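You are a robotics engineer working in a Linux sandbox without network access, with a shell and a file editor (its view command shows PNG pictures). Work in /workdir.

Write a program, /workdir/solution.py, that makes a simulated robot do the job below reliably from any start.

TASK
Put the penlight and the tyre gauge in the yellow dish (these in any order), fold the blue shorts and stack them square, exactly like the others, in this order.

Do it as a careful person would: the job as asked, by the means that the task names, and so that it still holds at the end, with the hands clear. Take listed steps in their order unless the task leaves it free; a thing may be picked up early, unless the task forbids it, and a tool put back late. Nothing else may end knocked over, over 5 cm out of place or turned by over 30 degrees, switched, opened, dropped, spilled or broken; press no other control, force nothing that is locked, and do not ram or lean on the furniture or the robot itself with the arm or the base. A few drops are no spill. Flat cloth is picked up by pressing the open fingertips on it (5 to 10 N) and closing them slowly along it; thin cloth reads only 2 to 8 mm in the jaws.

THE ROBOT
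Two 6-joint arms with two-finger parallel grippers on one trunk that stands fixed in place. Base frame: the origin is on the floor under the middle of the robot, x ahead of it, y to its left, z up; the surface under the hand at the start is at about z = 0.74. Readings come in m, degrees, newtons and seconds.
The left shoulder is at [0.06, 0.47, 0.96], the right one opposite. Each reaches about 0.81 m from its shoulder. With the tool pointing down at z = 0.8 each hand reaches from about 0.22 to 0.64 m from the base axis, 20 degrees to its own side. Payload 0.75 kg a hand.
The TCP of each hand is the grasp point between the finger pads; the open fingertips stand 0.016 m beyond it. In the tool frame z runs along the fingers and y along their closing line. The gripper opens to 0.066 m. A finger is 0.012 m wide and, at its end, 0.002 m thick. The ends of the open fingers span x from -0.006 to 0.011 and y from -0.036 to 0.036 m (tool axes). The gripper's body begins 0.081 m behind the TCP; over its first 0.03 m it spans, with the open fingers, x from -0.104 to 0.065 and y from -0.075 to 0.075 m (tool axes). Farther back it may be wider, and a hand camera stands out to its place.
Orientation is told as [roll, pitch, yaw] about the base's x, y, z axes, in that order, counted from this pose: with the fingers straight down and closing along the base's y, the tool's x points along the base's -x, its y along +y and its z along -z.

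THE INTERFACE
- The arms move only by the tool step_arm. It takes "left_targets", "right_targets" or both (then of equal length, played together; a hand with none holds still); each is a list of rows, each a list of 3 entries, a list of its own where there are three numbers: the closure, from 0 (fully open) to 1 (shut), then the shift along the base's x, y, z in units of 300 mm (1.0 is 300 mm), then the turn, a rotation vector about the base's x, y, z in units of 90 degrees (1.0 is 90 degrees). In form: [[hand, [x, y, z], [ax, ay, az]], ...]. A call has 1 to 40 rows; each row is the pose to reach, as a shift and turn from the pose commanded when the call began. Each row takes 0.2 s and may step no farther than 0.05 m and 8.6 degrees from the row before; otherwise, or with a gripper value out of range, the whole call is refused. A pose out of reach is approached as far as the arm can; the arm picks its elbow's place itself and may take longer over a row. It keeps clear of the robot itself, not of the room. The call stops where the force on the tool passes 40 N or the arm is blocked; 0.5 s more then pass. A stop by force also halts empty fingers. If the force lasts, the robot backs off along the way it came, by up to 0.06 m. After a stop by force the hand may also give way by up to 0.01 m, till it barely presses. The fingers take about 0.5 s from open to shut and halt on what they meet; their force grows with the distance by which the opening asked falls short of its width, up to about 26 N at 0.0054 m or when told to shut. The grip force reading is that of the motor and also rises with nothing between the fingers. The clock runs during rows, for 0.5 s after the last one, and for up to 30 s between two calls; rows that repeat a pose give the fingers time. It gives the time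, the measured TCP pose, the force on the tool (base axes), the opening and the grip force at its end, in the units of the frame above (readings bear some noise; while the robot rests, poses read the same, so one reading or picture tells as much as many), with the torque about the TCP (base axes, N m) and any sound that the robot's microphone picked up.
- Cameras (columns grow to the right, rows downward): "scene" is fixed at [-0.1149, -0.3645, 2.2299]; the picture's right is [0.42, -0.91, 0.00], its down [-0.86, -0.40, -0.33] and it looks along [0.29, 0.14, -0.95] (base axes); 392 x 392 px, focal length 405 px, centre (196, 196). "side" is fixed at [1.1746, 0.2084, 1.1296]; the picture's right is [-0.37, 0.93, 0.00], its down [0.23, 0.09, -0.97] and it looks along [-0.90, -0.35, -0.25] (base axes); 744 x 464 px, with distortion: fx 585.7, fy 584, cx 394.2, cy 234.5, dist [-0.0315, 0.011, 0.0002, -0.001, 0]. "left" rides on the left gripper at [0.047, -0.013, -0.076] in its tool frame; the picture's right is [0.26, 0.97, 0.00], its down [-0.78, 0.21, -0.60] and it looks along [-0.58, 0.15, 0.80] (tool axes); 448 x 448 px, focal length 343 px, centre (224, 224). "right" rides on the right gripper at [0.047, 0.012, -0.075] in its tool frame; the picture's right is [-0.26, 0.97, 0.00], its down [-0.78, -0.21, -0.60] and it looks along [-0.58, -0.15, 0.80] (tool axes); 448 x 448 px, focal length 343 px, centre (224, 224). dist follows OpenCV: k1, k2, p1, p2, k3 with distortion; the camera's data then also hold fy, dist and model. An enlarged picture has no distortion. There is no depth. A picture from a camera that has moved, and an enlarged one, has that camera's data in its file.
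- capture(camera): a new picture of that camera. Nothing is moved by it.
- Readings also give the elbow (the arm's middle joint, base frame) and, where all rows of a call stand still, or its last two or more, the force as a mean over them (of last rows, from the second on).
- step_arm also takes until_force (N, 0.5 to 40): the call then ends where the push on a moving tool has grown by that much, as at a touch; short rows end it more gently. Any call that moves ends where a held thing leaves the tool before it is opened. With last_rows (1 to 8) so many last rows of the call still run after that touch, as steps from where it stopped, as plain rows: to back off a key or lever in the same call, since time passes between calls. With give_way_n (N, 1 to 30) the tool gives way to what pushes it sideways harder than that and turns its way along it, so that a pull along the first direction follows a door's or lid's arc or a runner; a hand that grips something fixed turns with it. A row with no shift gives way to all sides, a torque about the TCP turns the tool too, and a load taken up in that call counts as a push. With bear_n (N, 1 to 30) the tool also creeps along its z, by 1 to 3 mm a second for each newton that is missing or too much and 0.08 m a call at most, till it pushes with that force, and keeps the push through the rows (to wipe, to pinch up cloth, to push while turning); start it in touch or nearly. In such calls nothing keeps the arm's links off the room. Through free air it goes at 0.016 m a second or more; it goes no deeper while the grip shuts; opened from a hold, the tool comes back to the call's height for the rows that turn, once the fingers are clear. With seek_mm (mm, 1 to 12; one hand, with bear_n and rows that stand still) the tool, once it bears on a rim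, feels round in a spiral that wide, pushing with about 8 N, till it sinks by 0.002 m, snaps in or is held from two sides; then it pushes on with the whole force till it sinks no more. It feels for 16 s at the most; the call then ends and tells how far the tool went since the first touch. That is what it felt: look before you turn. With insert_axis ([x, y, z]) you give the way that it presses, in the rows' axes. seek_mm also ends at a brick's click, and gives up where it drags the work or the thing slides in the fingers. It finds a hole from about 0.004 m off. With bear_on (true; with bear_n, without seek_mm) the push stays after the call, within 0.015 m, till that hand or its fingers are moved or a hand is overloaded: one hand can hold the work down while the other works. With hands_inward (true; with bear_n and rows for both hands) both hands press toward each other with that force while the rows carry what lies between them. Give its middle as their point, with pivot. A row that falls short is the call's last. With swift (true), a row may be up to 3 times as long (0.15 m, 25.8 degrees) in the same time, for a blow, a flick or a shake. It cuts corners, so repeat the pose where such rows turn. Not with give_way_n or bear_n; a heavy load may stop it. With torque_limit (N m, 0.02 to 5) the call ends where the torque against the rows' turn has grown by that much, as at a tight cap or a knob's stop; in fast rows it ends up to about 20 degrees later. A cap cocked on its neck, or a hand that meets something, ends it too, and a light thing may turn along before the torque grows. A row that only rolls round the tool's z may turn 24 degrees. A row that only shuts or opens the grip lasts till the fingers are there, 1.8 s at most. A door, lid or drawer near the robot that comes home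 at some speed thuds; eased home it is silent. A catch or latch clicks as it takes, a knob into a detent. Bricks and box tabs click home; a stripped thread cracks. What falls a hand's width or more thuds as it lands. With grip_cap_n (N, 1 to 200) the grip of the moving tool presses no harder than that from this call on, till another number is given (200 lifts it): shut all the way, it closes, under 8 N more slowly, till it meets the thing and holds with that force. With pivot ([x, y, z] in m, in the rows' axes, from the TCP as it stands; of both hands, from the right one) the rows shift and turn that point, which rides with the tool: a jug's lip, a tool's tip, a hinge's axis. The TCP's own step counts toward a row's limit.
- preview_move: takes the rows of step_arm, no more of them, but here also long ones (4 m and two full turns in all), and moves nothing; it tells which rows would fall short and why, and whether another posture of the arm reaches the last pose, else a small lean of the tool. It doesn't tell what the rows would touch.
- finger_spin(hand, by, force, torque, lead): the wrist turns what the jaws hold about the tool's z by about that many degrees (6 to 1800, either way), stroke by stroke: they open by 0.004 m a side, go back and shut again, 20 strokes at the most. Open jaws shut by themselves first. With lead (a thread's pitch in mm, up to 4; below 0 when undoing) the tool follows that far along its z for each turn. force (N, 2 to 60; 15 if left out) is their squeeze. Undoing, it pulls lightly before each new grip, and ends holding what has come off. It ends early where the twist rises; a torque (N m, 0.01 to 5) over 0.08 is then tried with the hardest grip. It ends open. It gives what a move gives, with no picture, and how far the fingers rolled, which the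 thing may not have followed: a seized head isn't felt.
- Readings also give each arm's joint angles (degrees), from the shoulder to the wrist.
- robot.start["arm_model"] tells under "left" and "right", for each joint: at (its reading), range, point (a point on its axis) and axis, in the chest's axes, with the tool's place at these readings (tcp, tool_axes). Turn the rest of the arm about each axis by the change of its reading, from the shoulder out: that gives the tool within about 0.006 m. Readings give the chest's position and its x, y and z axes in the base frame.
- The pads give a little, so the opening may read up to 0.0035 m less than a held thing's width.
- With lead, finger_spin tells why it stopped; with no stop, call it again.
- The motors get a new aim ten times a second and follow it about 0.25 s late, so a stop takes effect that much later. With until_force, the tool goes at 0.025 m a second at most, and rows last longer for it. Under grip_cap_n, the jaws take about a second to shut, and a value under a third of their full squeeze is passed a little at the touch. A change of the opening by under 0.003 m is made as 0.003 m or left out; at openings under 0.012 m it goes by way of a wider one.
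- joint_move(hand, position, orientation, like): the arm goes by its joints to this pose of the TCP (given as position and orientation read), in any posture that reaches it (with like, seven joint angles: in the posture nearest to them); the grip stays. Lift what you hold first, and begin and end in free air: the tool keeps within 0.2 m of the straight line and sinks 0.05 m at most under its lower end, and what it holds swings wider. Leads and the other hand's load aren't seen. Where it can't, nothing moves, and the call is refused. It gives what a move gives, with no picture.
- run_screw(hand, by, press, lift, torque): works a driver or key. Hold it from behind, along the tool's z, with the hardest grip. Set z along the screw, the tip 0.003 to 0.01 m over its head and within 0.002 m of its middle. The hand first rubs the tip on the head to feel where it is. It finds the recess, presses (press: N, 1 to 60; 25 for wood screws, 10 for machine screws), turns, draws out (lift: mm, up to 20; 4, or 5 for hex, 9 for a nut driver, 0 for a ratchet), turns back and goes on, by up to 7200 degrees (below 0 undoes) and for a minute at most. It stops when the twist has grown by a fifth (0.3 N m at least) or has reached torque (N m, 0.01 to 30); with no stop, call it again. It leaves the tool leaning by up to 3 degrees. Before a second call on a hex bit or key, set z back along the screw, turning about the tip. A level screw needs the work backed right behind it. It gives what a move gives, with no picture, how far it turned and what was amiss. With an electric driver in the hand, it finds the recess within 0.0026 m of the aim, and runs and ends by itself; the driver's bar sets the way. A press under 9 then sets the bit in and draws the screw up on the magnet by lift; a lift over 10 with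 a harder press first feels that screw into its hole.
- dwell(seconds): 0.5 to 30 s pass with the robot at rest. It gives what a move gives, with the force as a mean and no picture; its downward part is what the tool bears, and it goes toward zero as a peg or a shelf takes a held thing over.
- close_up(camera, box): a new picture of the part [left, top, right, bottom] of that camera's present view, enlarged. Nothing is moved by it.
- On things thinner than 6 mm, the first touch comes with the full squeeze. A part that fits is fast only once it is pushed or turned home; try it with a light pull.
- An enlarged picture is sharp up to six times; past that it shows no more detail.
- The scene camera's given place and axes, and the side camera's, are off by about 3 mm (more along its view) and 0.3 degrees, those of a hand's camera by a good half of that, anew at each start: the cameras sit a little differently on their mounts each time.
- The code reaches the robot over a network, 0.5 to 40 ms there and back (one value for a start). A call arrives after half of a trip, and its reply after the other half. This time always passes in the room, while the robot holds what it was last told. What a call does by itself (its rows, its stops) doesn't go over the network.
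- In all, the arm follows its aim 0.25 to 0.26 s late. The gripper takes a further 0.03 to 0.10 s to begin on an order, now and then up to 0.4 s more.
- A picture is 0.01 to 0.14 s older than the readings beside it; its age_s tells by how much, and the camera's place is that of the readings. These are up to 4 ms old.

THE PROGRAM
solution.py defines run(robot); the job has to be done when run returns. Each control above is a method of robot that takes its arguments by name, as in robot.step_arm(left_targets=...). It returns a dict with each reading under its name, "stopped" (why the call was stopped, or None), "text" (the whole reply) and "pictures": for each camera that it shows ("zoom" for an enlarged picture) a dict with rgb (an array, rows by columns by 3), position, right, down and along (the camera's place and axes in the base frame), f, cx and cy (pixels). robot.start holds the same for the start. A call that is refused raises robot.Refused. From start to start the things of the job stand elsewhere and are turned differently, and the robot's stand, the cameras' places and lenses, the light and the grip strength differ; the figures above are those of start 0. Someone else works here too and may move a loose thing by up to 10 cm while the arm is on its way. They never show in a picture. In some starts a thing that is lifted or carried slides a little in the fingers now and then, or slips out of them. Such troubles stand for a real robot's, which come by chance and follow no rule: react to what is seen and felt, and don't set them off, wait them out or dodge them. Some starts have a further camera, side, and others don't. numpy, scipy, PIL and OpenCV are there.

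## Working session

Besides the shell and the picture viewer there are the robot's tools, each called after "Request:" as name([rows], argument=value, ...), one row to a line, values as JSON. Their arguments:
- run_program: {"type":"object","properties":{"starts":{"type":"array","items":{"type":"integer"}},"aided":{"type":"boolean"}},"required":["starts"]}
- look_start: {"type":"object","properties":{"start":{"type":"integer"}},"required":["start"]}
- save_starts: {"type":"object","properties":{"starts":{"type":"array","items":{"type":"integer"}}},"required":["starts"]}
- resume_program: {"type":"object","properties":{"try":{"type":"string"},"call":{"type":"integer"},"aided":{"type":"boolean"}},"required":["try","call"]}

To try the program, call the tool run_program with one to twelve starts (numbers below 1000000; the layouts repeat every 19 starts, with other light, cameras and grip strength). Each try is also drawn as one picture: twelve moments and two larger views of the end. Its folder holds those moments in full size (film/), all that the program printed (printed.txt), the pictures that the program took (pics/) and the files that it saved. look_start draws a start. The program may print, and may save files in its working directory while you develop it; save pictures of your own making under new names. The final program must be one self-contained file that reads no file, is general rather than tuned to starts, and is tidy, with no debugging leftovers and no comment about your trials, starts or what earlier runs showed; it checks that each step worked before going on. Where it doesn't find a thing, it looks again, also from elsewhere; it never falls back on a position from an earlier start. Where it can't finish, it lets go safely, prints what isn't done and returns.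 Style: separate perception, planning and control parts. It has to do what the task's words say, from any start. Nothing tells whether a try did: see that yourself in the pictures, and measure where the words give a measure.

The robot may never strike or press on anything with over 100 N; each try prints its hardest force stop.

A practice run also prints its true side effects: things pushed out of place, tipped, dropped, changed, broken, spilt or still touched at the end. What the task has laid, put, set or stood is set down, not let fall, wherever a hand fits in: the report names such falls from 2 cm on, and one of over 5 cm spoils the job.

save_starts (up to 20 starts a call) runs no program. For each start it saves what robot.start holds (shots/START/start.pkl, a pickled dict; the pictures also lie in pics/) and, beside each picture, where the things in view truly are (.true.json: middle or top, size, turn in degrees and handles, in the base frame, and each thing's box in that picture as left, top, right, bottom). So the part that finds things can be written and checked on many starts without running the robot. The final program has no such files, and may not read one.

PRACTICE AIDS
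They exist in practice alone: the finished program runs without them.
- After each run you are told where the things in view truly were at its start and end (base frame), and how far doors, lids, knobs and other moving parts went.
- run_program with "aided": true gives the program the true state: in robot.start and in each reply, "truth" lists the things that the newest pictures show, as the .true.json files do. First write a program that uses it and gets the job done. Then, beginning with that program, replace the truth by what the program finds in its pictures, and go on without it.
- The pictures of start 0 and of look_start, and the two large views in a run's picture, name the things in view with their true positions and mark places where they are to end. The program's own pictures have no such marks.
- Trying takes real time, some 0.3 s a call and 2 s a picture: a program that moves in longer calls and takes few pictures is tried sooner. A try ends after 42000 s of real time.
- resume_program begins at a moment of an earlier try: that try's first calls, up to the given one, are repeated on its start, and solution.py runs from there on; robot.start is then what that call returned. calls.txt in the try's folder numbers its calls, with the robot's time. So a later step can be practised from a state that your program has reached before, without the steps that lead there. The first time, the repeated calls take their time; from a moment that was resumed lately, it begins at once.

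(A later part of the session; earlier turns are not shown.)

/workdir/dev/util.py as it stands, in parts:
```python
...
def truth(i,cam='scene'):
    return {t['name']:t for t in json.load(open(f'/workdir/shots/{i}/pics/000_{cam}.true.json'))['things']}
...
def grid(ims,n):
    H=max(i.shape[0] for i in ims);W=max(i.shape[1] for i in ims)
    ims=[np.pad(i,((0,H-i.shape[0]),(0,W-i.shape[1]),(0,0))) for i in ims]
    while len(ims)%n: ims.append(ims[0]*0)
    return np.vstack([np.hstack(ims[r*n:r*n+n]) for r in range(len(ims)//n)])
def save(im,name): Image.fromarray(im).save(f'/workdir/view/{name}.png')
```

View /workdir/view/all_ortho.png

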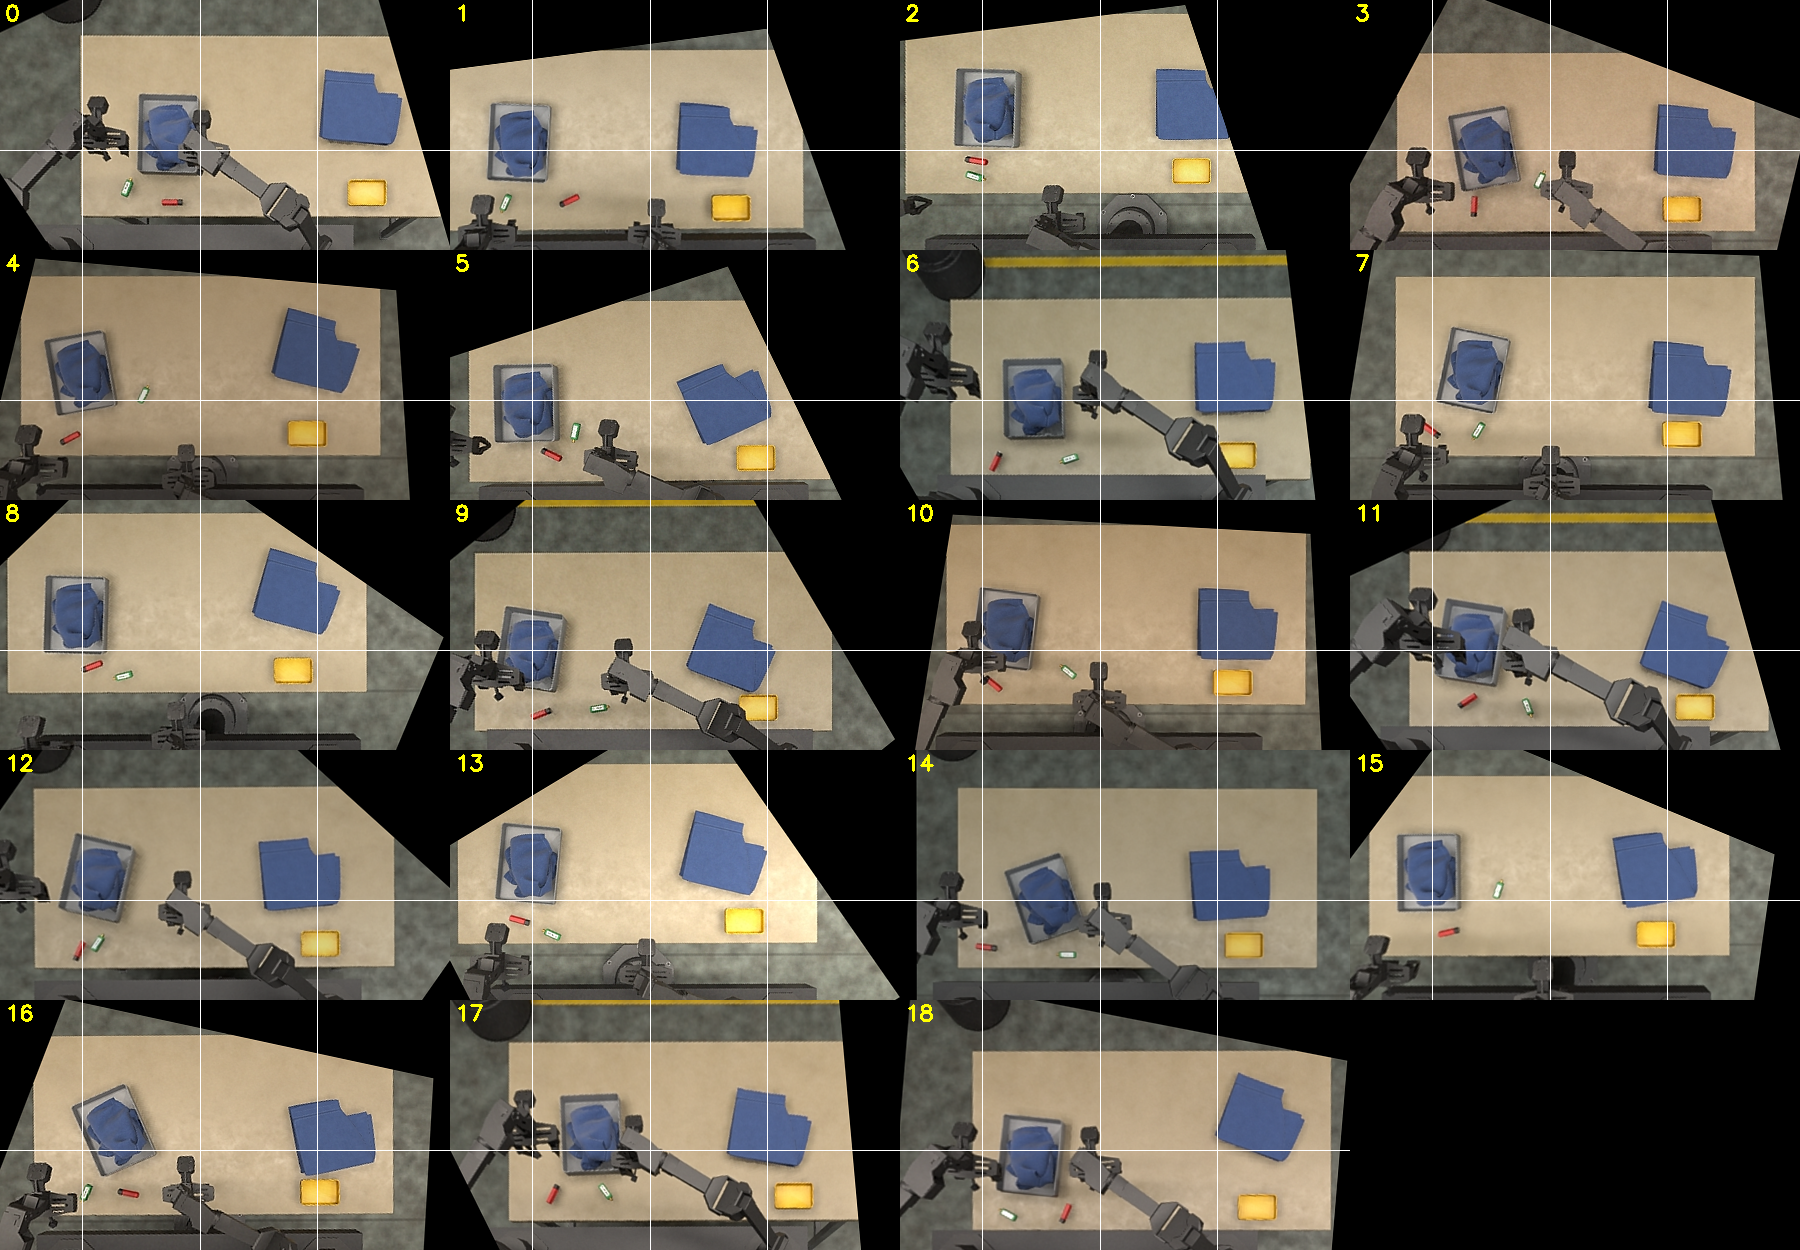

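```bash
cd /workdir/dev; python3 -c "
from util import *
np.set_printoptions(precision=3,suppress=True,linewidth=200)
for i in range(19):
    t={}
    for c in ('left','right','side','scene'): t.update(truth(i,c))
    if 'grey laundry tray' in t:
        tr=t['grey laundry tray'];a=np.radians(tr['yaw']);R=np.array([[np.cos(a),-np.sin(a)],[np.sin(a),np.cos(a)]])
        s=t['blue shorts']
        print(i,((np.array(s['own_corners']+[s['neck']])[:,:2]-tr['centre'][:2])@R).ravel())
for i in (1,5):
  for c in ('left','right','side','scene'):
    t=truth(i,c)
    print(i,c,t.get('folded blue shorts'))
"
cd /workdir; cat > solution.py <<'E'
import numpy as np, pickle
from scipy.spatial.transform import Rotation as Rot
def proj(p,P):
    d=np.asarray(P,float)-p['position']; z=d@p['along']
    return p['cx']+p['f']*(d@p['right'])/z, p['cy']+p['f']*(d@p['down'])/z
def run(robot):
    print([a for a in dir(robot) if not a.startswith('_')])
    s=robot.start
    print(s['truth'])
    def mv(l=None,r=None):
        nonlocal s
        d={}
        for h,t in (('left',l),('right',r)):
            if t is not None: d[h]=np.array(t)-np.array(s[h+'_position'])
        n=int(max(np.linalg.norm(v) for v in d.values())/0.04)+1
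        s=robot.step_arm(**{h+'_targets':[[0,list(v*(k+1)/n/0.3),[0,0,0]] for k in range(n)] for h,v in d.items()})
        print(s['text']); print(list(s['pictures']), list(s.keys()))
    mv(l=[0.42,0.5,1.05],r=[0.4,-0.25,1.05])
    r=robot.capture(camera='right'); print(r['text']); print(r.keys())
    r=robot.capture(camera='left')
    r=robot.capture(camera='scene')
    p=r['pictures']['scene']
    for P in ([0.525,-0.272,0.75],[0.52,0.5,0.78]):
        u,v=proj(p,P)
        z=robot.close_up(camera='scene',box=[int(u-55),int(v-55),int(u+55),int(v+55)])
        print(z['text']); print({k:(v.shape if k=='rgb' else v) for k,v in z['pictures']['zoom'].items()})
    print(z.get('truth'))
    p=robot.start['pictures']['side']
    u,v=proj(p,[0.525,-0.272,0.75])
    z=robot.close_up(camera='side',box=[max(0,int(u-120)),int(v-80),int(u+120),int(v+80)])
    r=robot.preview_move(left_targets=[[0,[0,-1.5,-0.9],[0,0,0]],[0,[0,-3,-0.9],[0,0,0]]])
    print(r)
E
```

```text
0 [-0.032 -0.052  0.098 -0.043  0.097  0.061 -0.051  0.087  0.055  0.014]
1 [-0.031 -0.052  0.098 -0.043  0.098  0.061 -0.051  0.087  0.055  0.014]
2 [-0.031 -0.052  0.099 -0.043  0.097  0.062 -0.051  0.087  0.055  0.015]
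3 [-0.031 -0.052  0.099 -0.043  0.097  0.062 -0.051  0.086  0.055  0.014]
5 [-0.032 -0.051  0.098 -0.043  0.097  0.061 -0.05   0.087  0.054  0.014]
6 [-0.031 -0.051  0.099 -0.042  0.098  0.062 -0.05   0.088  0.055  0.015]
7 [-0.031 -0.052  0.099 -0.042  0.098  0.062 -0.05   0.087  0.055  0.014]
9 [-0.031 -0.052  0.099 -0.042  0.097  0.062 -0.051  0.087  0.054  0.015]
10 [-0.032 -0.051  0.099 -0.043  0.098  0.061 -0.05   0.088  0.055  0.014]
11 [-0.031 -0.052  0.099 -0.043  0.097  0.062 -0.05   0.087  0.056  0.014]
12 [-0.03  -0.052  0.099 -0.042  0.097  0.062 -0.051  0.086  0.055  0.014]
14 [-0.031 -0.052  0.1   -0.043  0.097  0.062 -0.051  0.086  0.055  0.014]
15 [-0.032 -0.051  0.098 -0.044  0.098  0.061 -0.049  0.088  0.055  0.014]
16 [-0.031 -0.052  0.099 -0.042  0.098  0.062 -0.05   0.087  0.055  0.015]
17 [-0.032 -0.052  0.099 -0.042  0.097  0.062 -0.051  0.087  0.055  0.014]
18 [-0.032 -0.052  0.099 -0.042  0.097  0.062 -0.051  0.087  0.055  0.015]
1 left {'name': 'folded blue shorts', 'centre': [0.525, -0.272, 0.748], 'size': [0.317, 0.278, 0.016], 'yaw': -95.0, 'tilt': 0, 'foot_top_z': [0.737, 0.758]}
1 right {'name': 'folded blue shorts', 'centre': [0.525, -0.272, 0.748], 'size': [0.317, 0.278, 0.016], 'yaw': -95.0, 'tilt': 0, 'foot_top_z': [0.737, 0.758], 'box': [123, 216, 219, 359]}
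1 side {'name': 'folded blue shorts', 'centre': [0.525, -0.272, 0.748], 'size': [0.317, 0.278, 0.016], 'yaw': -95.0, 'tilt': 0, 'foot_top_z': [0.737, 0.758], 'box': [-2, 303, 218, 418]}
1 scene {'name': 'folded blue shorts', 'centre': [0.525, -0.272, 0.748], 'size': [0.317, 0.278, 0.016], 'yaw': -95.0, 'tilt': 0, 'foot_top_z': [0.737, 0.758], 'box': [57, 237, 141, 311]}
5 left {'name': 'folded blue shorts', 'centre': [0.504, -0.313, 0.764], 'size': [0.317, 0.278, 0.016], 'yaw': -65.0, 'tilt': 0, 'foot_top_z': [0.756, 0.772]}
5 right {'name': 'folded blue shorts', 'centre': [0.504, -0.313, 0.764], 'size': [0.317, 0.278, 0.016], 'yaw': -65.0, 'tilt': 0, 'foot_top_z': [0.756, 0.772], 'box': [0, 184, 190, 364]}
5 side {'name': 'folded blue shorts', 'centre': [0.504, -0.313, 0.764], 'size': [0.317, 0.278, 0.016], 'yaw': -65.0, 'tilt': 0, 'foot_top_z': [0.756, 0.772], 'box': [288, 310, 502, 406]}
5 scene {'name': 'folded blue shorts', 'centre': [0.504, -0.313, 0.764], 'size': [0.317, 0.278, 0.016], 'yaw': -65.0, 'tilt': 0, 'foot_top_z': [0.756, 0.772], 'box': [190, 263, 278, 366]}
```

Request:
run_program(starts=[1], aided=true)

```text
start 1: the program ran to its end; ended at 2 s after 8 calls; force stops 0; side effects: none; picture: runs/002_start1/film.png
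truly, at the start (base frame, m): penlight middle [0.301, 0.319, 0.751], turned 115.0 degrees; yellow dish inside top [0.27, -0.32, 0.744], turned -90.0 degrees; tyre gauge middle [0.29, 0.574, 0.749], turned 156.0 degrees; blue shorts middle [0.513, 0.505, 0.777], its own corners (two of the hem, then the upper outer ends) [[0.5, 0.46, 0.745], [0.63, 0.462, 0.745], [0.635, 0.566, 0.75], [0.488, 0.6, 0.746]], the middle of its top edge [0.59, 0.521, 0.745], 18% lying open; grey laundry tray middle [0.534, 0.51, 0.762], turned -3.0 degrees; yellow dish middle [0.27, -0.32, 0.752], turned -90.0 degrees; folded blue shorts middle [0.534, -0.274, 0.764], turned -92.0 degrees; folded blue shorts middle [0.525, -0.272, 0.748], turned -95.0 degrees
truly, at the end (base frame, m): penlight middle [0.301, 0.319, 0.751], turned 115.0 degrees; yellow dish inside top [0.27, -0.32, 0.744], turned -90.0 degrees; tyre gauge middle [0.29, 0.574, 0.749], turned 156.0 degrees; blue shorts middle [0.513, 0.505, 0.777], its own corners (two of the hem, then the upper outer ends) [[0.5, 0.46, 0.745], [0.63, 0.462, 0.745], [0.635, 0.566, 0.75], [0.488, 0.6, 0.746]], the middle of its top edge [0.59, 0.521, 0.745], 18% lying open; folded blue shorts middle [0.534, -0.274, 0.764], turned -92.0 degrees; grey laundry tray middle [0.534, 0.51, 0.762], turned -3.0 degrees; folded blue shorts middle [0.525, -0.272, 0.748], turned -95.0 degrees; yellow dish middle [0.27, -0.32, 0.752], turned -90.0 degrees
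777], [0.66, 0.459, 0.746], [0.641, 0.579, 0.747]], 'top_z': 0.859, 'own_corners': [[0.5, 0.46, 0.745], [0.63, 0.462, 0.745], [0.635, 0.566, 0.75], [0.488, 0.6, 0.746]], 'lies_open': 0.18, 'neck': [0.59, 0.521, 0.745]}, {'name': 'folded blue shorts', 'centre': [0.534, -0.274, 0.764], 'size': [0.317, 0.278, 0.016], 'yaw': -92.0, 'tilt': 0, 'foot_top_z': [0.756, 0.772]}, {'name': 'grey laundry tray', 'centre': [0.534, 0.51, 0.762], 'size': [0.3, 0.23, 0.045], 'yaw': -3.0, 'tilt': 0, 'foot_top_z': [0.74, 0.785]}, {'name': 'folded blue shorts', 'centre': [0.525, -0.272, 0.748], 'size': [0.317, 0.278, 0.016], 'yaw': -95.0, 'tilt': 0, 'foot_top_z': [0.737, 0.758]}, {'name': 'yellow dish', 'centre': [0.27, -0.32, 0.752], 'size': [0.15, 0.1, 0.025], 'yaw': -90.0, 'tilt': 0, 'foot_top_z': [0.74, 0.765]}]
{'stopped': None, 'text': 'left hand would fall short: row 2 (row 2: joint 2 at its end (1 is at the shoulder); short by 0.387 m and 0.0 degrees; no clear posture reaches the last pose from here)', 'left hand would fall short': 'row 2 (row 2: joint 2 at its end (1 is at the shoulder); short by 0.387 m and 0.0 degrees; no clear posture reaches the last pose from here)', 'truth': [{'name': 'penlight', 'centre': [0.301, 0.319, 0.751], 'size': [0.08, 0.025, 0.022], 'yaw': 115.0, 'tilt': 0, 'foot_top_z': [0.74, 0.762]}, {'name': 'yellow dish inside', 'top': [0.27, -0.32, 0.744], 'size': [0.134, 0.084], 'yaw': -90.0}, {'name': 'tyre gauge', 'centre': [0.29, 0.574, 0.749], 'size': [0.077, 0.026, 0.018], 'yaw': 156.0, 'tilt': 0, 'foot_top_z': [0.74, 0.758]}, {'name': 'blue shorts', 'centre': [0.513, 0.505, 0.777], 'corners': [[0.41, 0.565, 0.745], [0.434, 0.416, 0.777], [0.66, 0.459, 0.746], [0.641, 0.579, 0.747]], 'top_z': 0.859, 'own_corners': [[0.5, 0.46, 0.745], [0.63, 0.462, 0.745],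 [0.635, 0.566, 0.75], [0.488, 0.6, 0.746]], 'lies_open': 0.18, 'neck': [0.59, 0.521, 0.745]}, {'name': 'folded blue shorts', 'centre': [0.534, -0.274, 0.764], 'size': [0.317, 0.278, 0.016], 'yaw': -92.0, 'tilt': 0, 'foot_top_z': [0.756, 0.772]}, {'name': 'grey laundry tray', 'centre': [0.534, 0.51, 0.762], 'size': [0.3, 0.23, 0.045], 'yaw': -3.0, 'tilt': 0, 'foot_top_z': [0.74, 0.785]}, {'name': 'folded blue shorts', 'centre': [0.525, -0.272, 0.748], 'size': [0.317, 0.278, 0.016], 'yaw': -95.0, 'tilt': 0, 'foot_top_z': [0.737, 0.758]}, {'name': 'yellow dish', 'centre': [0.27, -0.32, 0.752], 'size': [0.15, 0.1, 0.025], 'yaw': -90.0, 'tilt': 0, 'foot_top_z': [0.74, 0.765]}], 'pictures': {}}
```

```bash
cd /workdir/runs/002_start1; ls -R . | head -60; cut -c1-400 printed.txt; cat calls.txt | cut -c1-300
```

```text
.:
calls.txt
film
film.png
pics
printed.txt
solution.py

./film:
00_0s.png
01_0s.png
02_0s.png
03_2s.png
04_2s.png
05_2s.png
06_2s.png
07_2s.png
08_2s.png
09_2s.png
10_2s.png
11_2s.png

./pics:
000_left.json
000_left.png
000_right.json
000_right.png
000_scene.json
000_scene.png
000_side.json
000_side.png
002_right.json
002_right.png
003_left.json
003_left.png
004_scene.json
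004_scene.png
005_zoom.json
005_zoom.png
006_zoom.json
006_zoom.png
007_zoom.json
007_zoom.png
['Refused', 'start']
[{'name': 'penlight', 'centre': [0.301, 0.319, 0.751], 'size': [0.08, 0.025, 0.022], 'yaw': 115.0, 'tilt': 0, 'foot_top_z': [0.74, 0.762]}, {'name': 'yellow dish inside', 'top': [0.27, -0.32, 0.744], 'size': [0.134, 0.084], 'yaw': -90.0}, {'name': 'tyre gauge', 'centre': [0.29, 0.574, 0.749], 'size': [0.077, 0.026, 0.018], 'yaw': 156.0, 'tilt': 0, 'foot_top_z': [0.74, 0.758]}, {'name': 'blue short
clock: 2.1
left_position: [0.4169, 0.4987, 1.0502]
left_orientation: [0.0, 0.2, 0.1]
left_contact_force: [-3.7, -0.8, -1.6]
left_wrist_torque: [0.04, -0.09, 0.03]
left_opening: 0.0659
left_grip_force: 0.1
left_joint angles: [-4.6, -0.1, 0.0, 92.1, 0.0, 88.3, -4.6]
left_elbow: [0.1191, 0.4749, 1.26]
right_position: [0.4037, -0.2449, 1.0469]
right_orientation: [-0.5, 1.3, 0.1]
right_contact_force: [5.2, 2.3, 2.7]
right_wrist_torque: [0.04, -0.09, 0.0]
right_opening: 0.0659
right_grip_force: 0.0
right_joint angles: [33.1, 11.0, 0.0, 78.4, 0.3, 92.0, 32.9]
right_elbow: [0.1571, -0.407, 1.243]
left joints allow a turn about the tool's z of: [170.0, -180.0]
right joints allow a turn about the tool's z of: [140.0, -200.0]
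chest position: [0.0001, 0.0001, 0.9601]
chest axes: [[1.0, 0.0, 0.0], [0.0, 1.0, 0.0], [0.0, 0.0, 1.0]]
[] ['stopped', 'text', 'clock', 'left_position', 'left_orientation', 'left_contact_force', 'left_wrist_torque', 'left_opening', 'left_grip_force', 'left_joint angles', 'left_elbow', 'right_position', 'right_orientation', 'right_contact_force', 'right_wrist_torque', 'right_opening', 'right_grip_force', 'right_joint angles', 'right_elbow', "left joints allow a turn about the tool's z of", "right joi
taken
dict_keys(['stopped', 'text', 'taken', 'truth', 'pictures'])
3.56 times; it has an f, cx and cy of its own
{'position': array([0.6487, 0.1399, 1.9086]), 'right': array([-0.1284,  0.9917,  0.    ]), 'down': array([ 0.9317,  0.1206, -0.3426]), 'along': array([-0.3398, -0.044 , -0.9395]), 'f': 1097.1, 'cx': 573.7, 'cy': -24.9, 'age_s': 0.085, 'rgb': (392, 392, 3)}
3.56 times; it has an f, cx and cy of its own
{'position': array([0.6487, 0.1399, 1.9086]), 'right': array([-0.1284,  0.9917,  0.    ]), 'down': array([ 0.9317,  0.1206, -0.3426]), 'along': array([-0.3398, -0.044 , -0.9395]), 'f': 1097.1, 'cx': -178.2, 'cy': -114.0, 'age_s': 0.085, 'rgb': (392, 392, 3)}
[{'name': 'penlight', 'centre': [0.301, 0.319, 0.751], 'size': [0.08, 0.025, 0.022], 'yaw': 115.0, 'tilt': 0, 'foot_top_z': [0.74, 0.762]}, {'name': 'yellow dish inside', 'top': [0.27, -0.32, 0.744], 'size': [0.134, 0.084], 'yaw': -90.0}, {'name': 'tyre gauge', 'centre': [0.29, 0.574, 0.749], 'size': [0.077, 0.026, 0.018], 'yaw': 156.0, 'tilt': 0, 'foot_top_z': [0.74, 0.758]}, {'name': 'blue short
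{'stopped': None, 'text': 'left hand would fall short: row 2 (row 2: joint 2 at its end (1 is at the shoulder); short by 0.387 m and 0.0 degrees; no clear posture reaches the last pose from here)', 'left hand would fall short': 'row 2 (row 2: joint 2 at its end (1 is at the shoulder); short by 0.387 m and 0.0 degrees; no clear posture reaches the last pose from here)', 'truth': [{'name': 'penlight
1 2.1 s step_arm
2 2.1 s capture
3 2.1 s capture
4 2.1 s capture
5 2.1 s close_up
6 2.1 s close_up
7 2.2 s close_up
8 2.2 s preview_move
```

View /workdir/runs/002_start1/film.png

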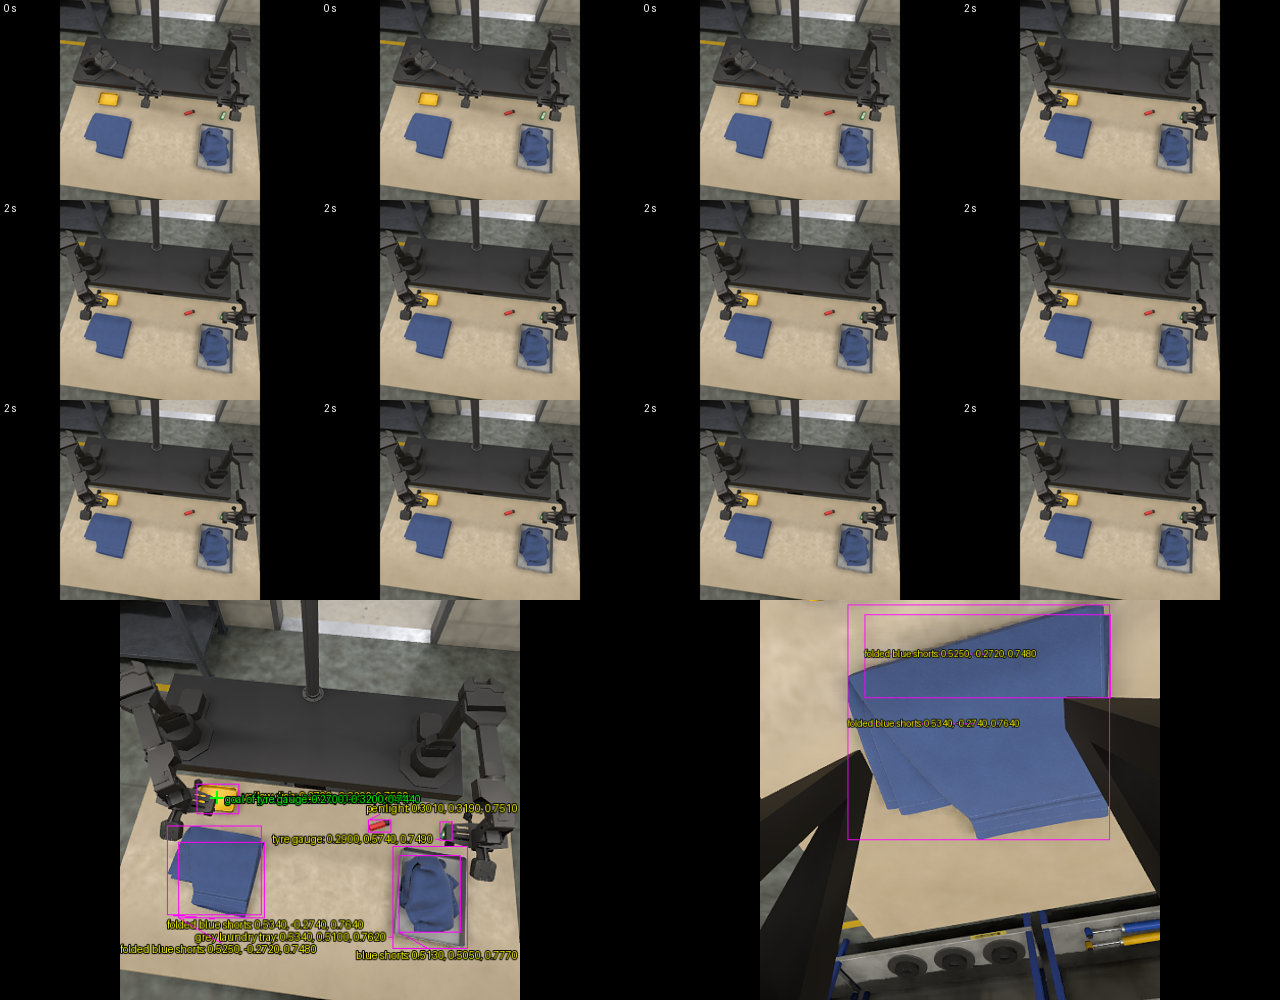

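```bash
cd /workdir/dev; python3 -c "
from util import *
d='../runs/002_start1/pics/'
ims=[np.array(Image.open(d+n+'.png').convert('RGB')) for n in ('005_zoom','006_zoom','002_right','003_left','007_zoom')]
ims=[cv2.resize(i,None,fx=700/max(i.shape[:2]),fy=700/max(i.shape[:2]),interpolation=cv2.INTER_CUBIC) for i in ims]
ims=[np.clip(i*1.4,0,255).astype(np.uint8) for i in ims]
save(grid(ims,3),'a')
"
```

```text
(no output)
```

View /workdir/view/a.png

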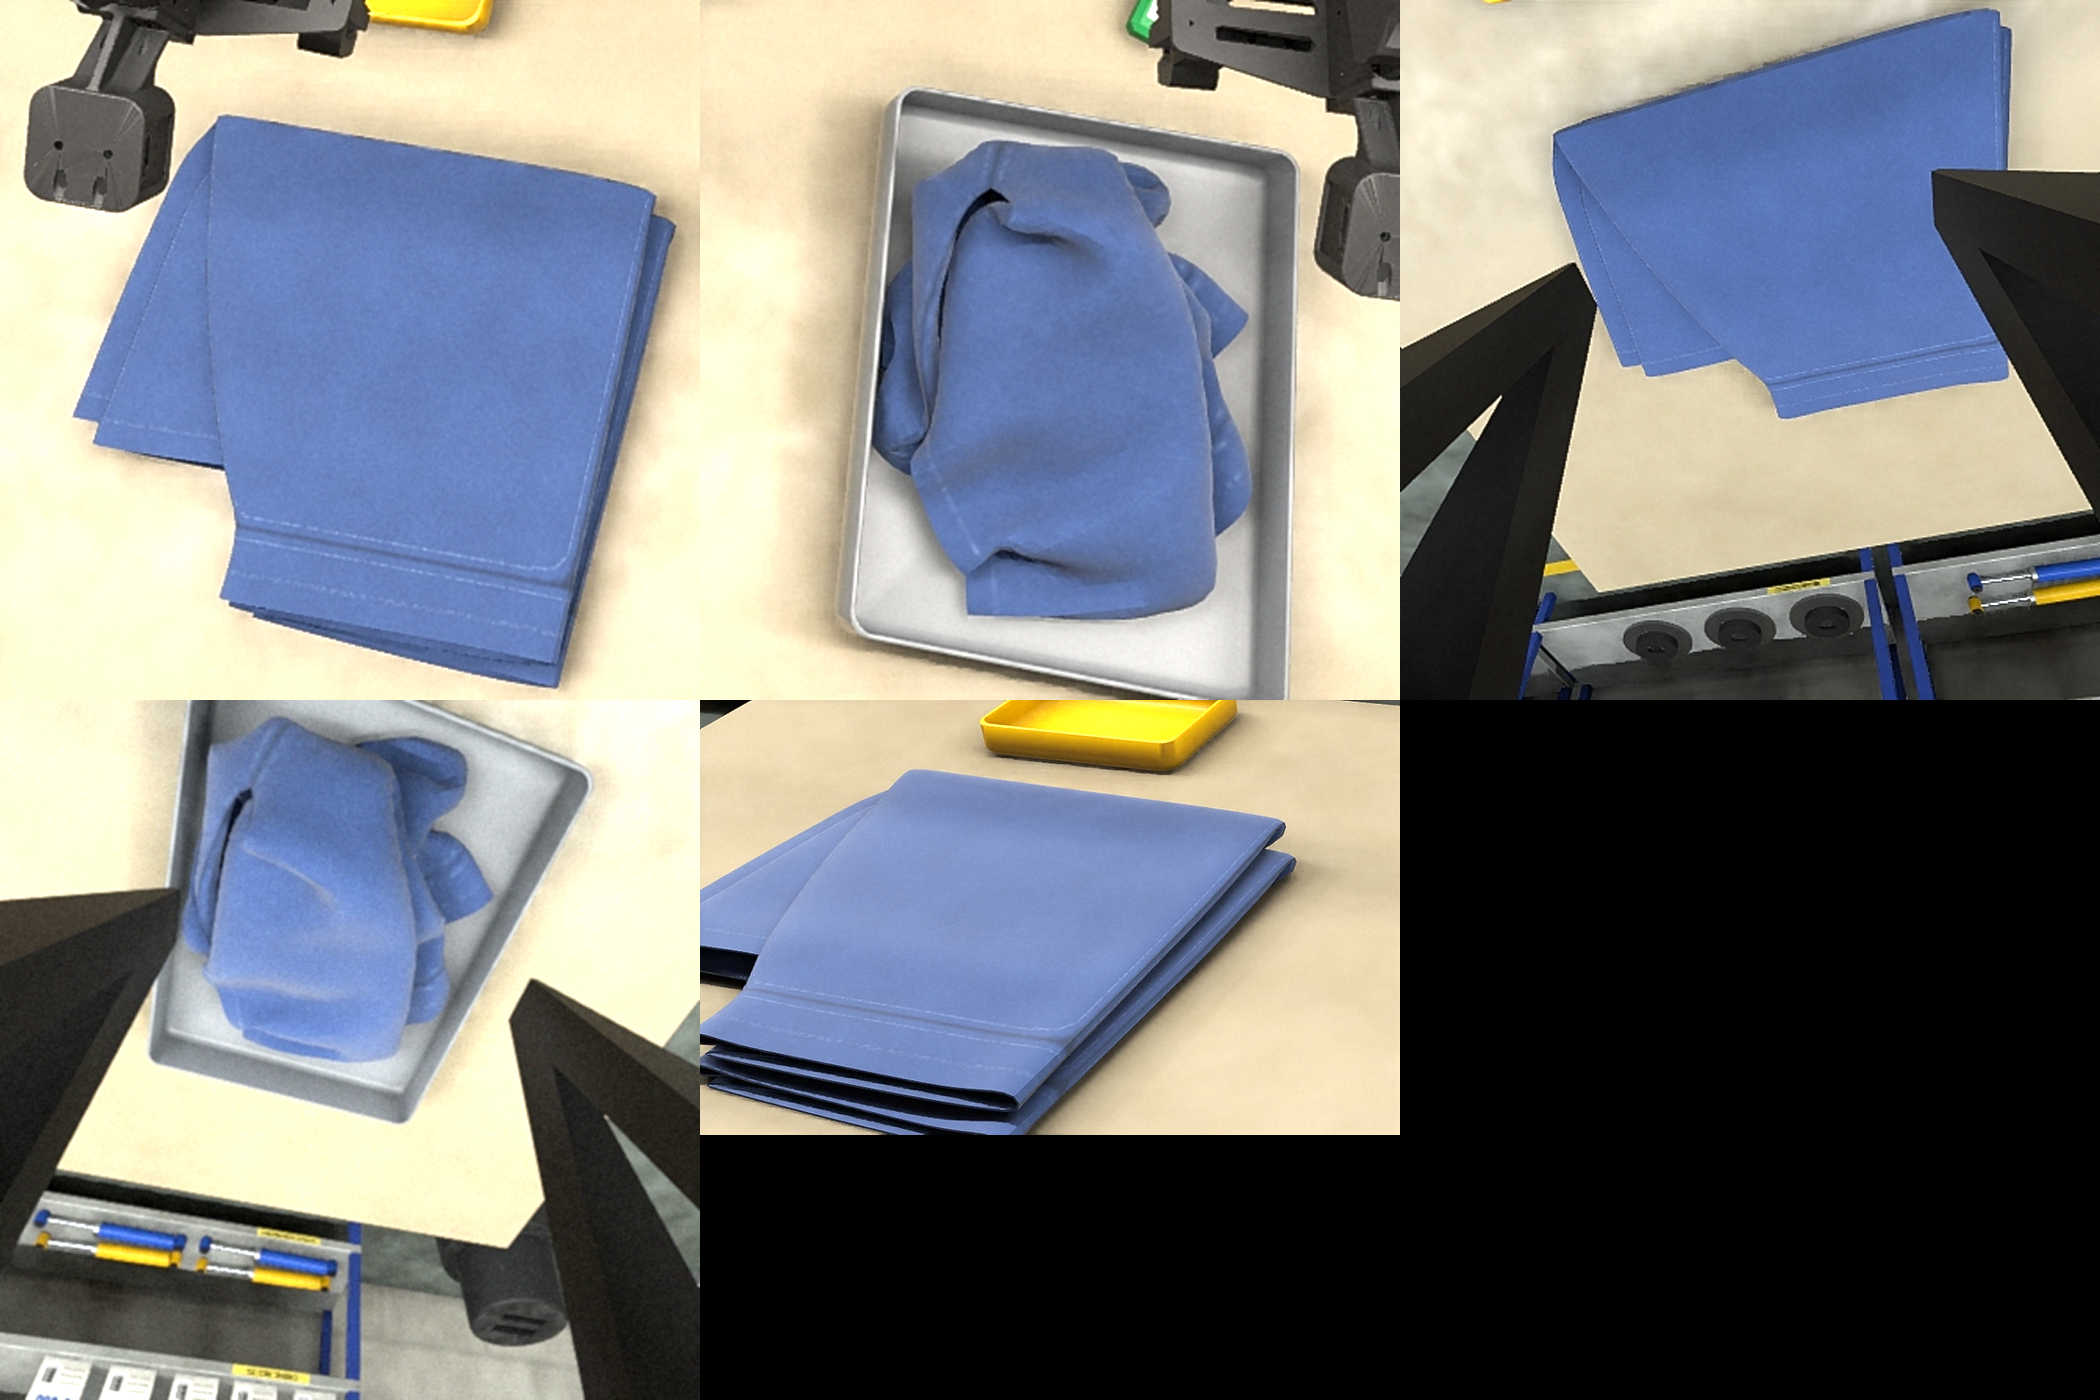

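```bash
which gcc g++ cc clang; cd /workdir/dev; cat > lib0.py <<'E'
import numpy as np, time, pickle, cv2
from scipy.spatial.transform import Rotation as Rot
np.set_printoptions(precision=3,suppress=True,linewidth=200)
R0=np.diag([-1.,1.,-1.])
SH={'left':np.array([0.06,0.47,0.96]),'right':np.array([0.06,-0.47,0.96])}
def rpy(o): return Rot.from_euler('xyz',o,degrees=True).as_matrix()@R0
def Rz(a): return Rot.from_euler('z',a,degrees=True).as_matrix()
def tool(yaw=0,tilt=0,az=0):
    "fingers lean by tilt towards azimuth az, after a turn by yaw"
    ax=np.array([np.sin(np.radians(az)),-np.cos(np.radians(az)),0])
    return Rot.from_rotvec(ax*np.radians(tilt)).as_matrix()@Rz(yaw)@R0
def azim(h,p): d=np.asarray(p)[:2]-SH[h][:2]; return np.degrees(np.arctan2(d[1],d[0]))
def proj(p,P):
    d=np.asarray(P,float)-p['position']; z=d@p['along']
    return p['cx']+p['f']*(d@p['right'])/z, p['cy']+p['f']*(d@p['down'])/z
class B:
    def __init__(s,robot):
        s.r=robot; s.s=robot.start; s.truth=robot.start.get('truth'); s.t0=time.time()
        if 'left_position' not in s.s: s.s=robot.dwell(seconds=0.5)
        s.g={h:(0. if s.s[h+'_opening']>0.06 else 1. if s.s[h+'_opening']<0.015 else 1-s.s[h+'_opening']/0.066) for h in SH}
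        s.cam=robot.start.get('pictures',{}).get('scene')
    def p(s,h): return np.array(s.s[h+'_position'])
    def R(s,h): return rpy(s.s[h+'_orientation'])
    def say(s,tag=''):
        o=f"[{s.s['clock']:.1f} rt{time.time()-s.t0:.0f}] {tag} stop={s.s['stopped']}"
        for h in SH: o+=f" | {h[0]} {s.p(h)} {s.s[h+'_orientation']} F{s.s[h+'_contact_force']} o{s.s[h+'_opening']} g{s.s[h+'_grip_force']}"
        print(o)
        for l in s.s['text'].split('\n'):
            if not l.startswith(('clock','left_','right_','chest','left joints','right joints')): print('    >>',l)
    def play(s,paths,tag='',**kw):
        "paths: hand -> list of (grip,p,R)"
        n=len(next(iter(paths.values())))
        ref={h:(s.p(h),s.R(h)) for h in paths}
        for a in range(0,n,40):
            t={h+'_targets':[[float(g),((p-ref[h][0])/0.3).tolist(),(Rot.from_matrix(R@ref[h][1].T).as_rotvec()/(np.pi/2)).tolist()] for g,p,R in w[a:a+40]] for h,w in paths.items()}
            s.s=s.r.step_arm(**t,**kw)
            for h,w in paths.items(): s.g[h]=w[a:a+40][-1][0]; ref[h]=w[a:a+40][-1][1:]
            if s.s['stopped']: break
        s.say(tag); return s.s
    def path(s,ways,step=0.04,ang=7,hold=0):
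        "ways: list of dict hand->(p,R,grip)"
        hs=[h for h in SH if any(h in w for w in ways)]
        cur={h:(s.p(h),s.R(h),s.g[h]) for h in hs}; out={h:[] for h in hs}
        for w in ways:
            nx={}
            for h in hs:
                t=list(w.get(h,()))+[None]*3
                nx[h]=tuple(c if v is None else (np.array(v,float) if i<2 else v) for i,(v,c) in enumerate(zip(t,cur[h])))
            rv={h:Rot.from_matrix(nx[h][1]@cur[h][1].T).as_rotvec() for h in hs}
            n=max(int(np.ceil(max(np.linalg.norm(nx[h][0]-cur[h][0])/w.get('step',step),np.degrees(np.linalg.norm(rv[h]))/ang,w.get('n',1)))) for h in hs)
            for k in range(1,n+1):
                for h in hs: out[h].append((cur[h][2]+(nx[h][2]-cur[h][2])*k/n,cur[h][0]+(nx[h][0]-cur[h][0])*k/n,Rot.from_rotvec(rv[h]*k/n).as_matrix()@cur[h][1]))
            cur=nx
        for h in hs: out[h]+=[out[h][-1]]*hold
        return out
    def go(s,*ways,step=0.04,ang=7,hold=0,tag='go',**kw): return s.play(s.path(ways,step,ang,hold),tag,**kw)
    def pinch(s,h,n=8,force=7,**kw):
        s.go({h:(None,None,None),'n':4},bear_n=force,tag='bear',**kw)
        s.go({h:(None,None,1.),'n':n},hold=2,bear_n=force,tag='pinch',**kw)
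    def shot(s,c):
        r=s.r.capture(camera=c); s.truth=r.get('truth')
        if c=='scene': s.cam=r['pictures'][c]
        return r['pictures'][c]
    def zoom(s,P,half=0.4):
        if s.cam is None: s.shot('scene')
        p=s.cam; u,v=proj(p,P); w=half*p['f']/((np.array(P)-p['position'])@p['along'])
        w=min(w,195); u=np.clip(u,w,392-w); v=np.clip(v,w,392-w)
        r=s.r.close_up(camera='scene',box=[int(u-w),int(v-w),int(u+w),int(v+w)]); s.truth=r.get('truth'); return r['pictures']['zoom']
    def T(s,name='blue shorts'):
        return next((t for t in s.truth or [] if t['name']==name),None)
    def cl(s):
        t=s.T()
        if t: print('   cloth',{k:t[k] for k in t if k not in('name','box')})
        return t
E
cat > show.py <<'E'
import sys,glob,os
from util import *
run=sys.argv[1]
d=sorted(glob.glob(f'/workdir/runs/{run}*'))[-1] if run!='last' else sorted(glob.glob('/workdir/runs/*'))[-1]
fs=[f for f in sorted(glob.glob(d+'/pics/*.png')) if not os.path.basename(f).startswith('000')]
if len(sys.argv)>2 and sys.argv[2]!='all': fs=eval('fs['+sys.argv[2]+']')
n=int(sys.argv[3]) if len(sys.argv)>3 else 4
S=int(sys.argv[4]) if len(sys.argv)>4 else 392
ims=[]
for f in fs:
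    i=np.array(Image.open(f).convert('RGB')); k=S/max(i.shape[:2]); i=cv2.resize(i,None,fx=k,fy=k,interpolation=cv2.INTER_AREA if k<1 else cv2.INTER_CUBIC)
    i=np.clip(i*(235/max(np.percentile(i,98),120)),0,255).astype(np.uint8)
    cv2.putText(i,os.path.basename(f)[:-4],(3,14),0,0.5,(255,0,0),1); ims.append(i)
save(grid(ims,n),'a'); print(d,len(fs))
E
cat > e1.py <<'E'
def run(robot):
    b=B(robot); t=b.cl()
    D=np.array(t['own_corners'][3])+[0.008,-0.012,0]
    b.go({'left':([D[0],D[1],0.85],tool(0),0.4),'right':([0.3,-0.3,1.05],tool(0))})
    b.go({'left':([D[0],D[1],0.78],tool(0),0.4)})
    b.shot('left')
    b.go({'left':([D[0],D[1],0.745],tool(0),0.4)},step=0.005,until_force=6)
    b.pinch('left')
    b.shot('left')
    b.go({'left':([D[0],D[1]-0.05,1.0],None)})
    b.shot('side'); b.cl()
    b.go({'left':([0.5,0.35,1.25],tool(-20,40,-20))},{'left':([0.48,0.15,1.48],tool(-38,80,-38))},hold=5)
    b.shot('side'); b.shot('scene'); b.cl()
    b.go({'right':([0.3,-0.35,1.1],tool(60,50,60))})
    b.shot('right'); b.cl()
E
cat lib0.py e1.py > ../solution.py
```

```text
which: no gcc in (/usr/local/sbin:/usr/local/bin:/usr/sbin:/usr/bin:/sbin:/bin)
which: no g++ in (/usr/local/sbin:/usr/local/bin:/usr/sbin:/usr/bin:/sbin:/bin)
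which: no cc in (/usr/local/sbin:/usr/local/bin:/usr/sbin:/usr/bin:/sbin:/bin)
which: no clang in (/usr/local/sbin:/usr/local/bin:/usr/sbin:/usr/bin:/sbin:/bin)
```

Request:
run_program(starts=[1], aided=true)

```text
start 1: the program ran to its end; ended at 22 s after 14 calls; force stops 0; side effects: work shorts is still touched; picture: runs/003_start1/film.png
truly, at the start (base frame, m): penlight middle [0.301, 0.319, 0.751], turned 115.0 degrees; yellow dish inside top [0.27, -0.32, 0.744], turned -90.0 degrees; tyre gauge middle [0.29, 0.574, 0.749], turned 156.0 degrees; blue shorts middle [0.513, 0.505, 0.777], its own corners (two of the hem, then the upper outer ends) [[0.5, 0.46, 0.745], [0.63, 0.462, 0.745], [0.635, 0.566, 0.75], [0.488, 0.6, 0.746]], the middle of its top edge [0.59, 0.521, 0.745], 18% lying open; grey laundry tray middle [0.534, 0.51, 0.762], turned -3.0 degrees; yellow dish middle [0.27, -0.32, 0.752], turned -90.0 degrees; folded blue shorts middle [0.534, -0.274, 0.764], turned -92.0 degrees; folded blue shorts middle [0.525, -0.272, 0.748], turned -95.0 degrees
truly, at the end (base frame, m): penlight middle [0.301, 0.319, 0.751], turned 115.0 degrees; yellow dish inside top [0.27, -0.32, 0.744], turned -90.0 degrees; tyre gauge middle [0.29, 0.574, 0.749], turned 156.0 degrees; blue shorts middle [0.502, 0.223, 1.048], its own corners (two of the hem, then the upper outer ends) [[0.431, 0.236, 0.903], [0.6, 0.174, 0.742], [0.591, 0.265, 1.056], [0.504, 0.245, 1.357]], the middle of its top edge [0.561, 0.286, 1.17], 14% lying open; yellow dish middle [0.27, -0.32, 0.752], turned -90.0 degrees; folded blue shorts middle [0.534, -0.274, 0.764], turned -92.0 degrees; folded blue shorts middle [0.525, -0.272, 0.748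], turned -95.0 degrees
2.2, 1.6] o0.0659 g0.1
[5.4 rt24] go stop=stopped in row 6 (left hand): the force on the tool changed by as much as was asked; the commanded pose now lies on the row's line, as far along as the tool got | l [0.501 0.589 0.768] [-0.1, -1.4, -0.1] F[0.6, 0.7, 2.0] o0.0389 g0.2 | r [ 0.302 -0.297  1.055] [0.5, 0.5, -0.2] F[-0.2, 0.6, -0.2] o0.0659 g0.1
    >> stopped in row 6 (left hand): the force on the tool changed by as much as was asked; the commanded pose now lies on the row's line, as far along as the tool got
[6.7 rt39] bear stop=None | l [0.504 0.589 0.768] [0.0, -2.2, 0.0] F[-2.0, -1.1, 5.1] o0.0389 g0.1 | r [ 0.302 -0.297  1.055] [0.5, 0.5, -0.2] F[-0.8, 0.6, 0.6] o0.0659 g0.1
[14.4 rt120] pinch stop=None | l [0.506 0.589 0.764] [0.2, -2.4, -0.2] F[-2.2, -1.5, 8.8] o0.0026 g6.2 | r [ 0.302 -0.298  1.055] [0.5, 0.5, -0.2] F[-0.4, -0.3, -0.3] o0.0659 g0.0
[16.3 rt141] go stop=None | l [0.495 0.54  0.976] [-0.3, 0.5, -0.3] F[1.1, -0.1, -2.3] o0.0022 g4.6 | r [ 0.302 -0.298  1.055] [0.5, 0.5, -0.2] F[-0.2, -0.2, 0.3] o0.0659 g0.1
   cloth {'centre': [0.502, 0.5, 0.791], 'corners': [[0.396, 0.575, 0.779], [0.422, 0.412, 0.793], [0.669, 0.476, 0.746], [0.607, 0.596, 0.752]], 'top_z': 0.968, 'own_corners': [[0.5, 0.462, 0.745], [0.639, 0.471, 0.745], [0.611, 0.586, 0.748], [0.487, 0.552, 0.948]], 'lies_open': 0.19, 'neck': [0.513, 0.603, 0.76]}
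[19.7 rt160] go stop=None | l [0.491 0.234 1.392] [-3.2, -64.0, -26.8] F[-1.0, 1.0, -3.9] o0.0022 g4.6 | r [ 0.302 -0.298  1.055] [0.5, 0.5, -0.2] F[0.3, 0.3, 0.0] o0.0659 g0.0
    >> left hand out of reach, approached as far as the arm can: row 14 (row 14: the arm is stretched; short by 0.018 m and 2.0 degrees)
   cloth {'centre': [0.508, 0.226, 1.049], 'corners': [[0.371, 0.216, 1.049], [0.51, 0.105, 1.065], [0.629, 0.248, 0.876], [0.513, 0.374, 0.755]], 'top_z': 1.386, 'own_corners': [[0.516, 0.115, 0.91], [0.514, 0.363, 0.741], [0.404, 0.25, 1.054], [0.478, 0.237, 1.353]], 'lies_open': 0.15, 'neck': [0.413, 0.231, 1.164]}
[22.4 rt171] go stop=None | l [0.49  0.234 1.393] [-3.4, -64.2, -26.6] F[-0.2, 0.7, -1.4] o0.0022 g4.5 | r [ 0.302 -0.35   1.101] [1.1, -49.9, 59.3] F[2.0, 1.1, 1.9] o0.0659 g0.1
   cloth {'centre': [0.502, 0.223, 1.048], 'corners': [[0.418, 0.278, 0.91], [0.466, 0.082, 0.889], [0.619, 0.136, 0.795], [0.594, 0.312, 1.054]], 'top_z': 1.388, 'own_corners': [[0.431, 0.236, 0.903], [0.6, 0.174, 0.742], [0.591, 0.265, 1.056], [0.504, 0.245, 1.357]], 'lies_open': 0.14, 'neck': [0.561, 0.286, 1.17]}
```

```bash
cd /workdir/dev; python3 show.py last all 3 560
```

```text
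/workdir/runs/003_start1 6
```

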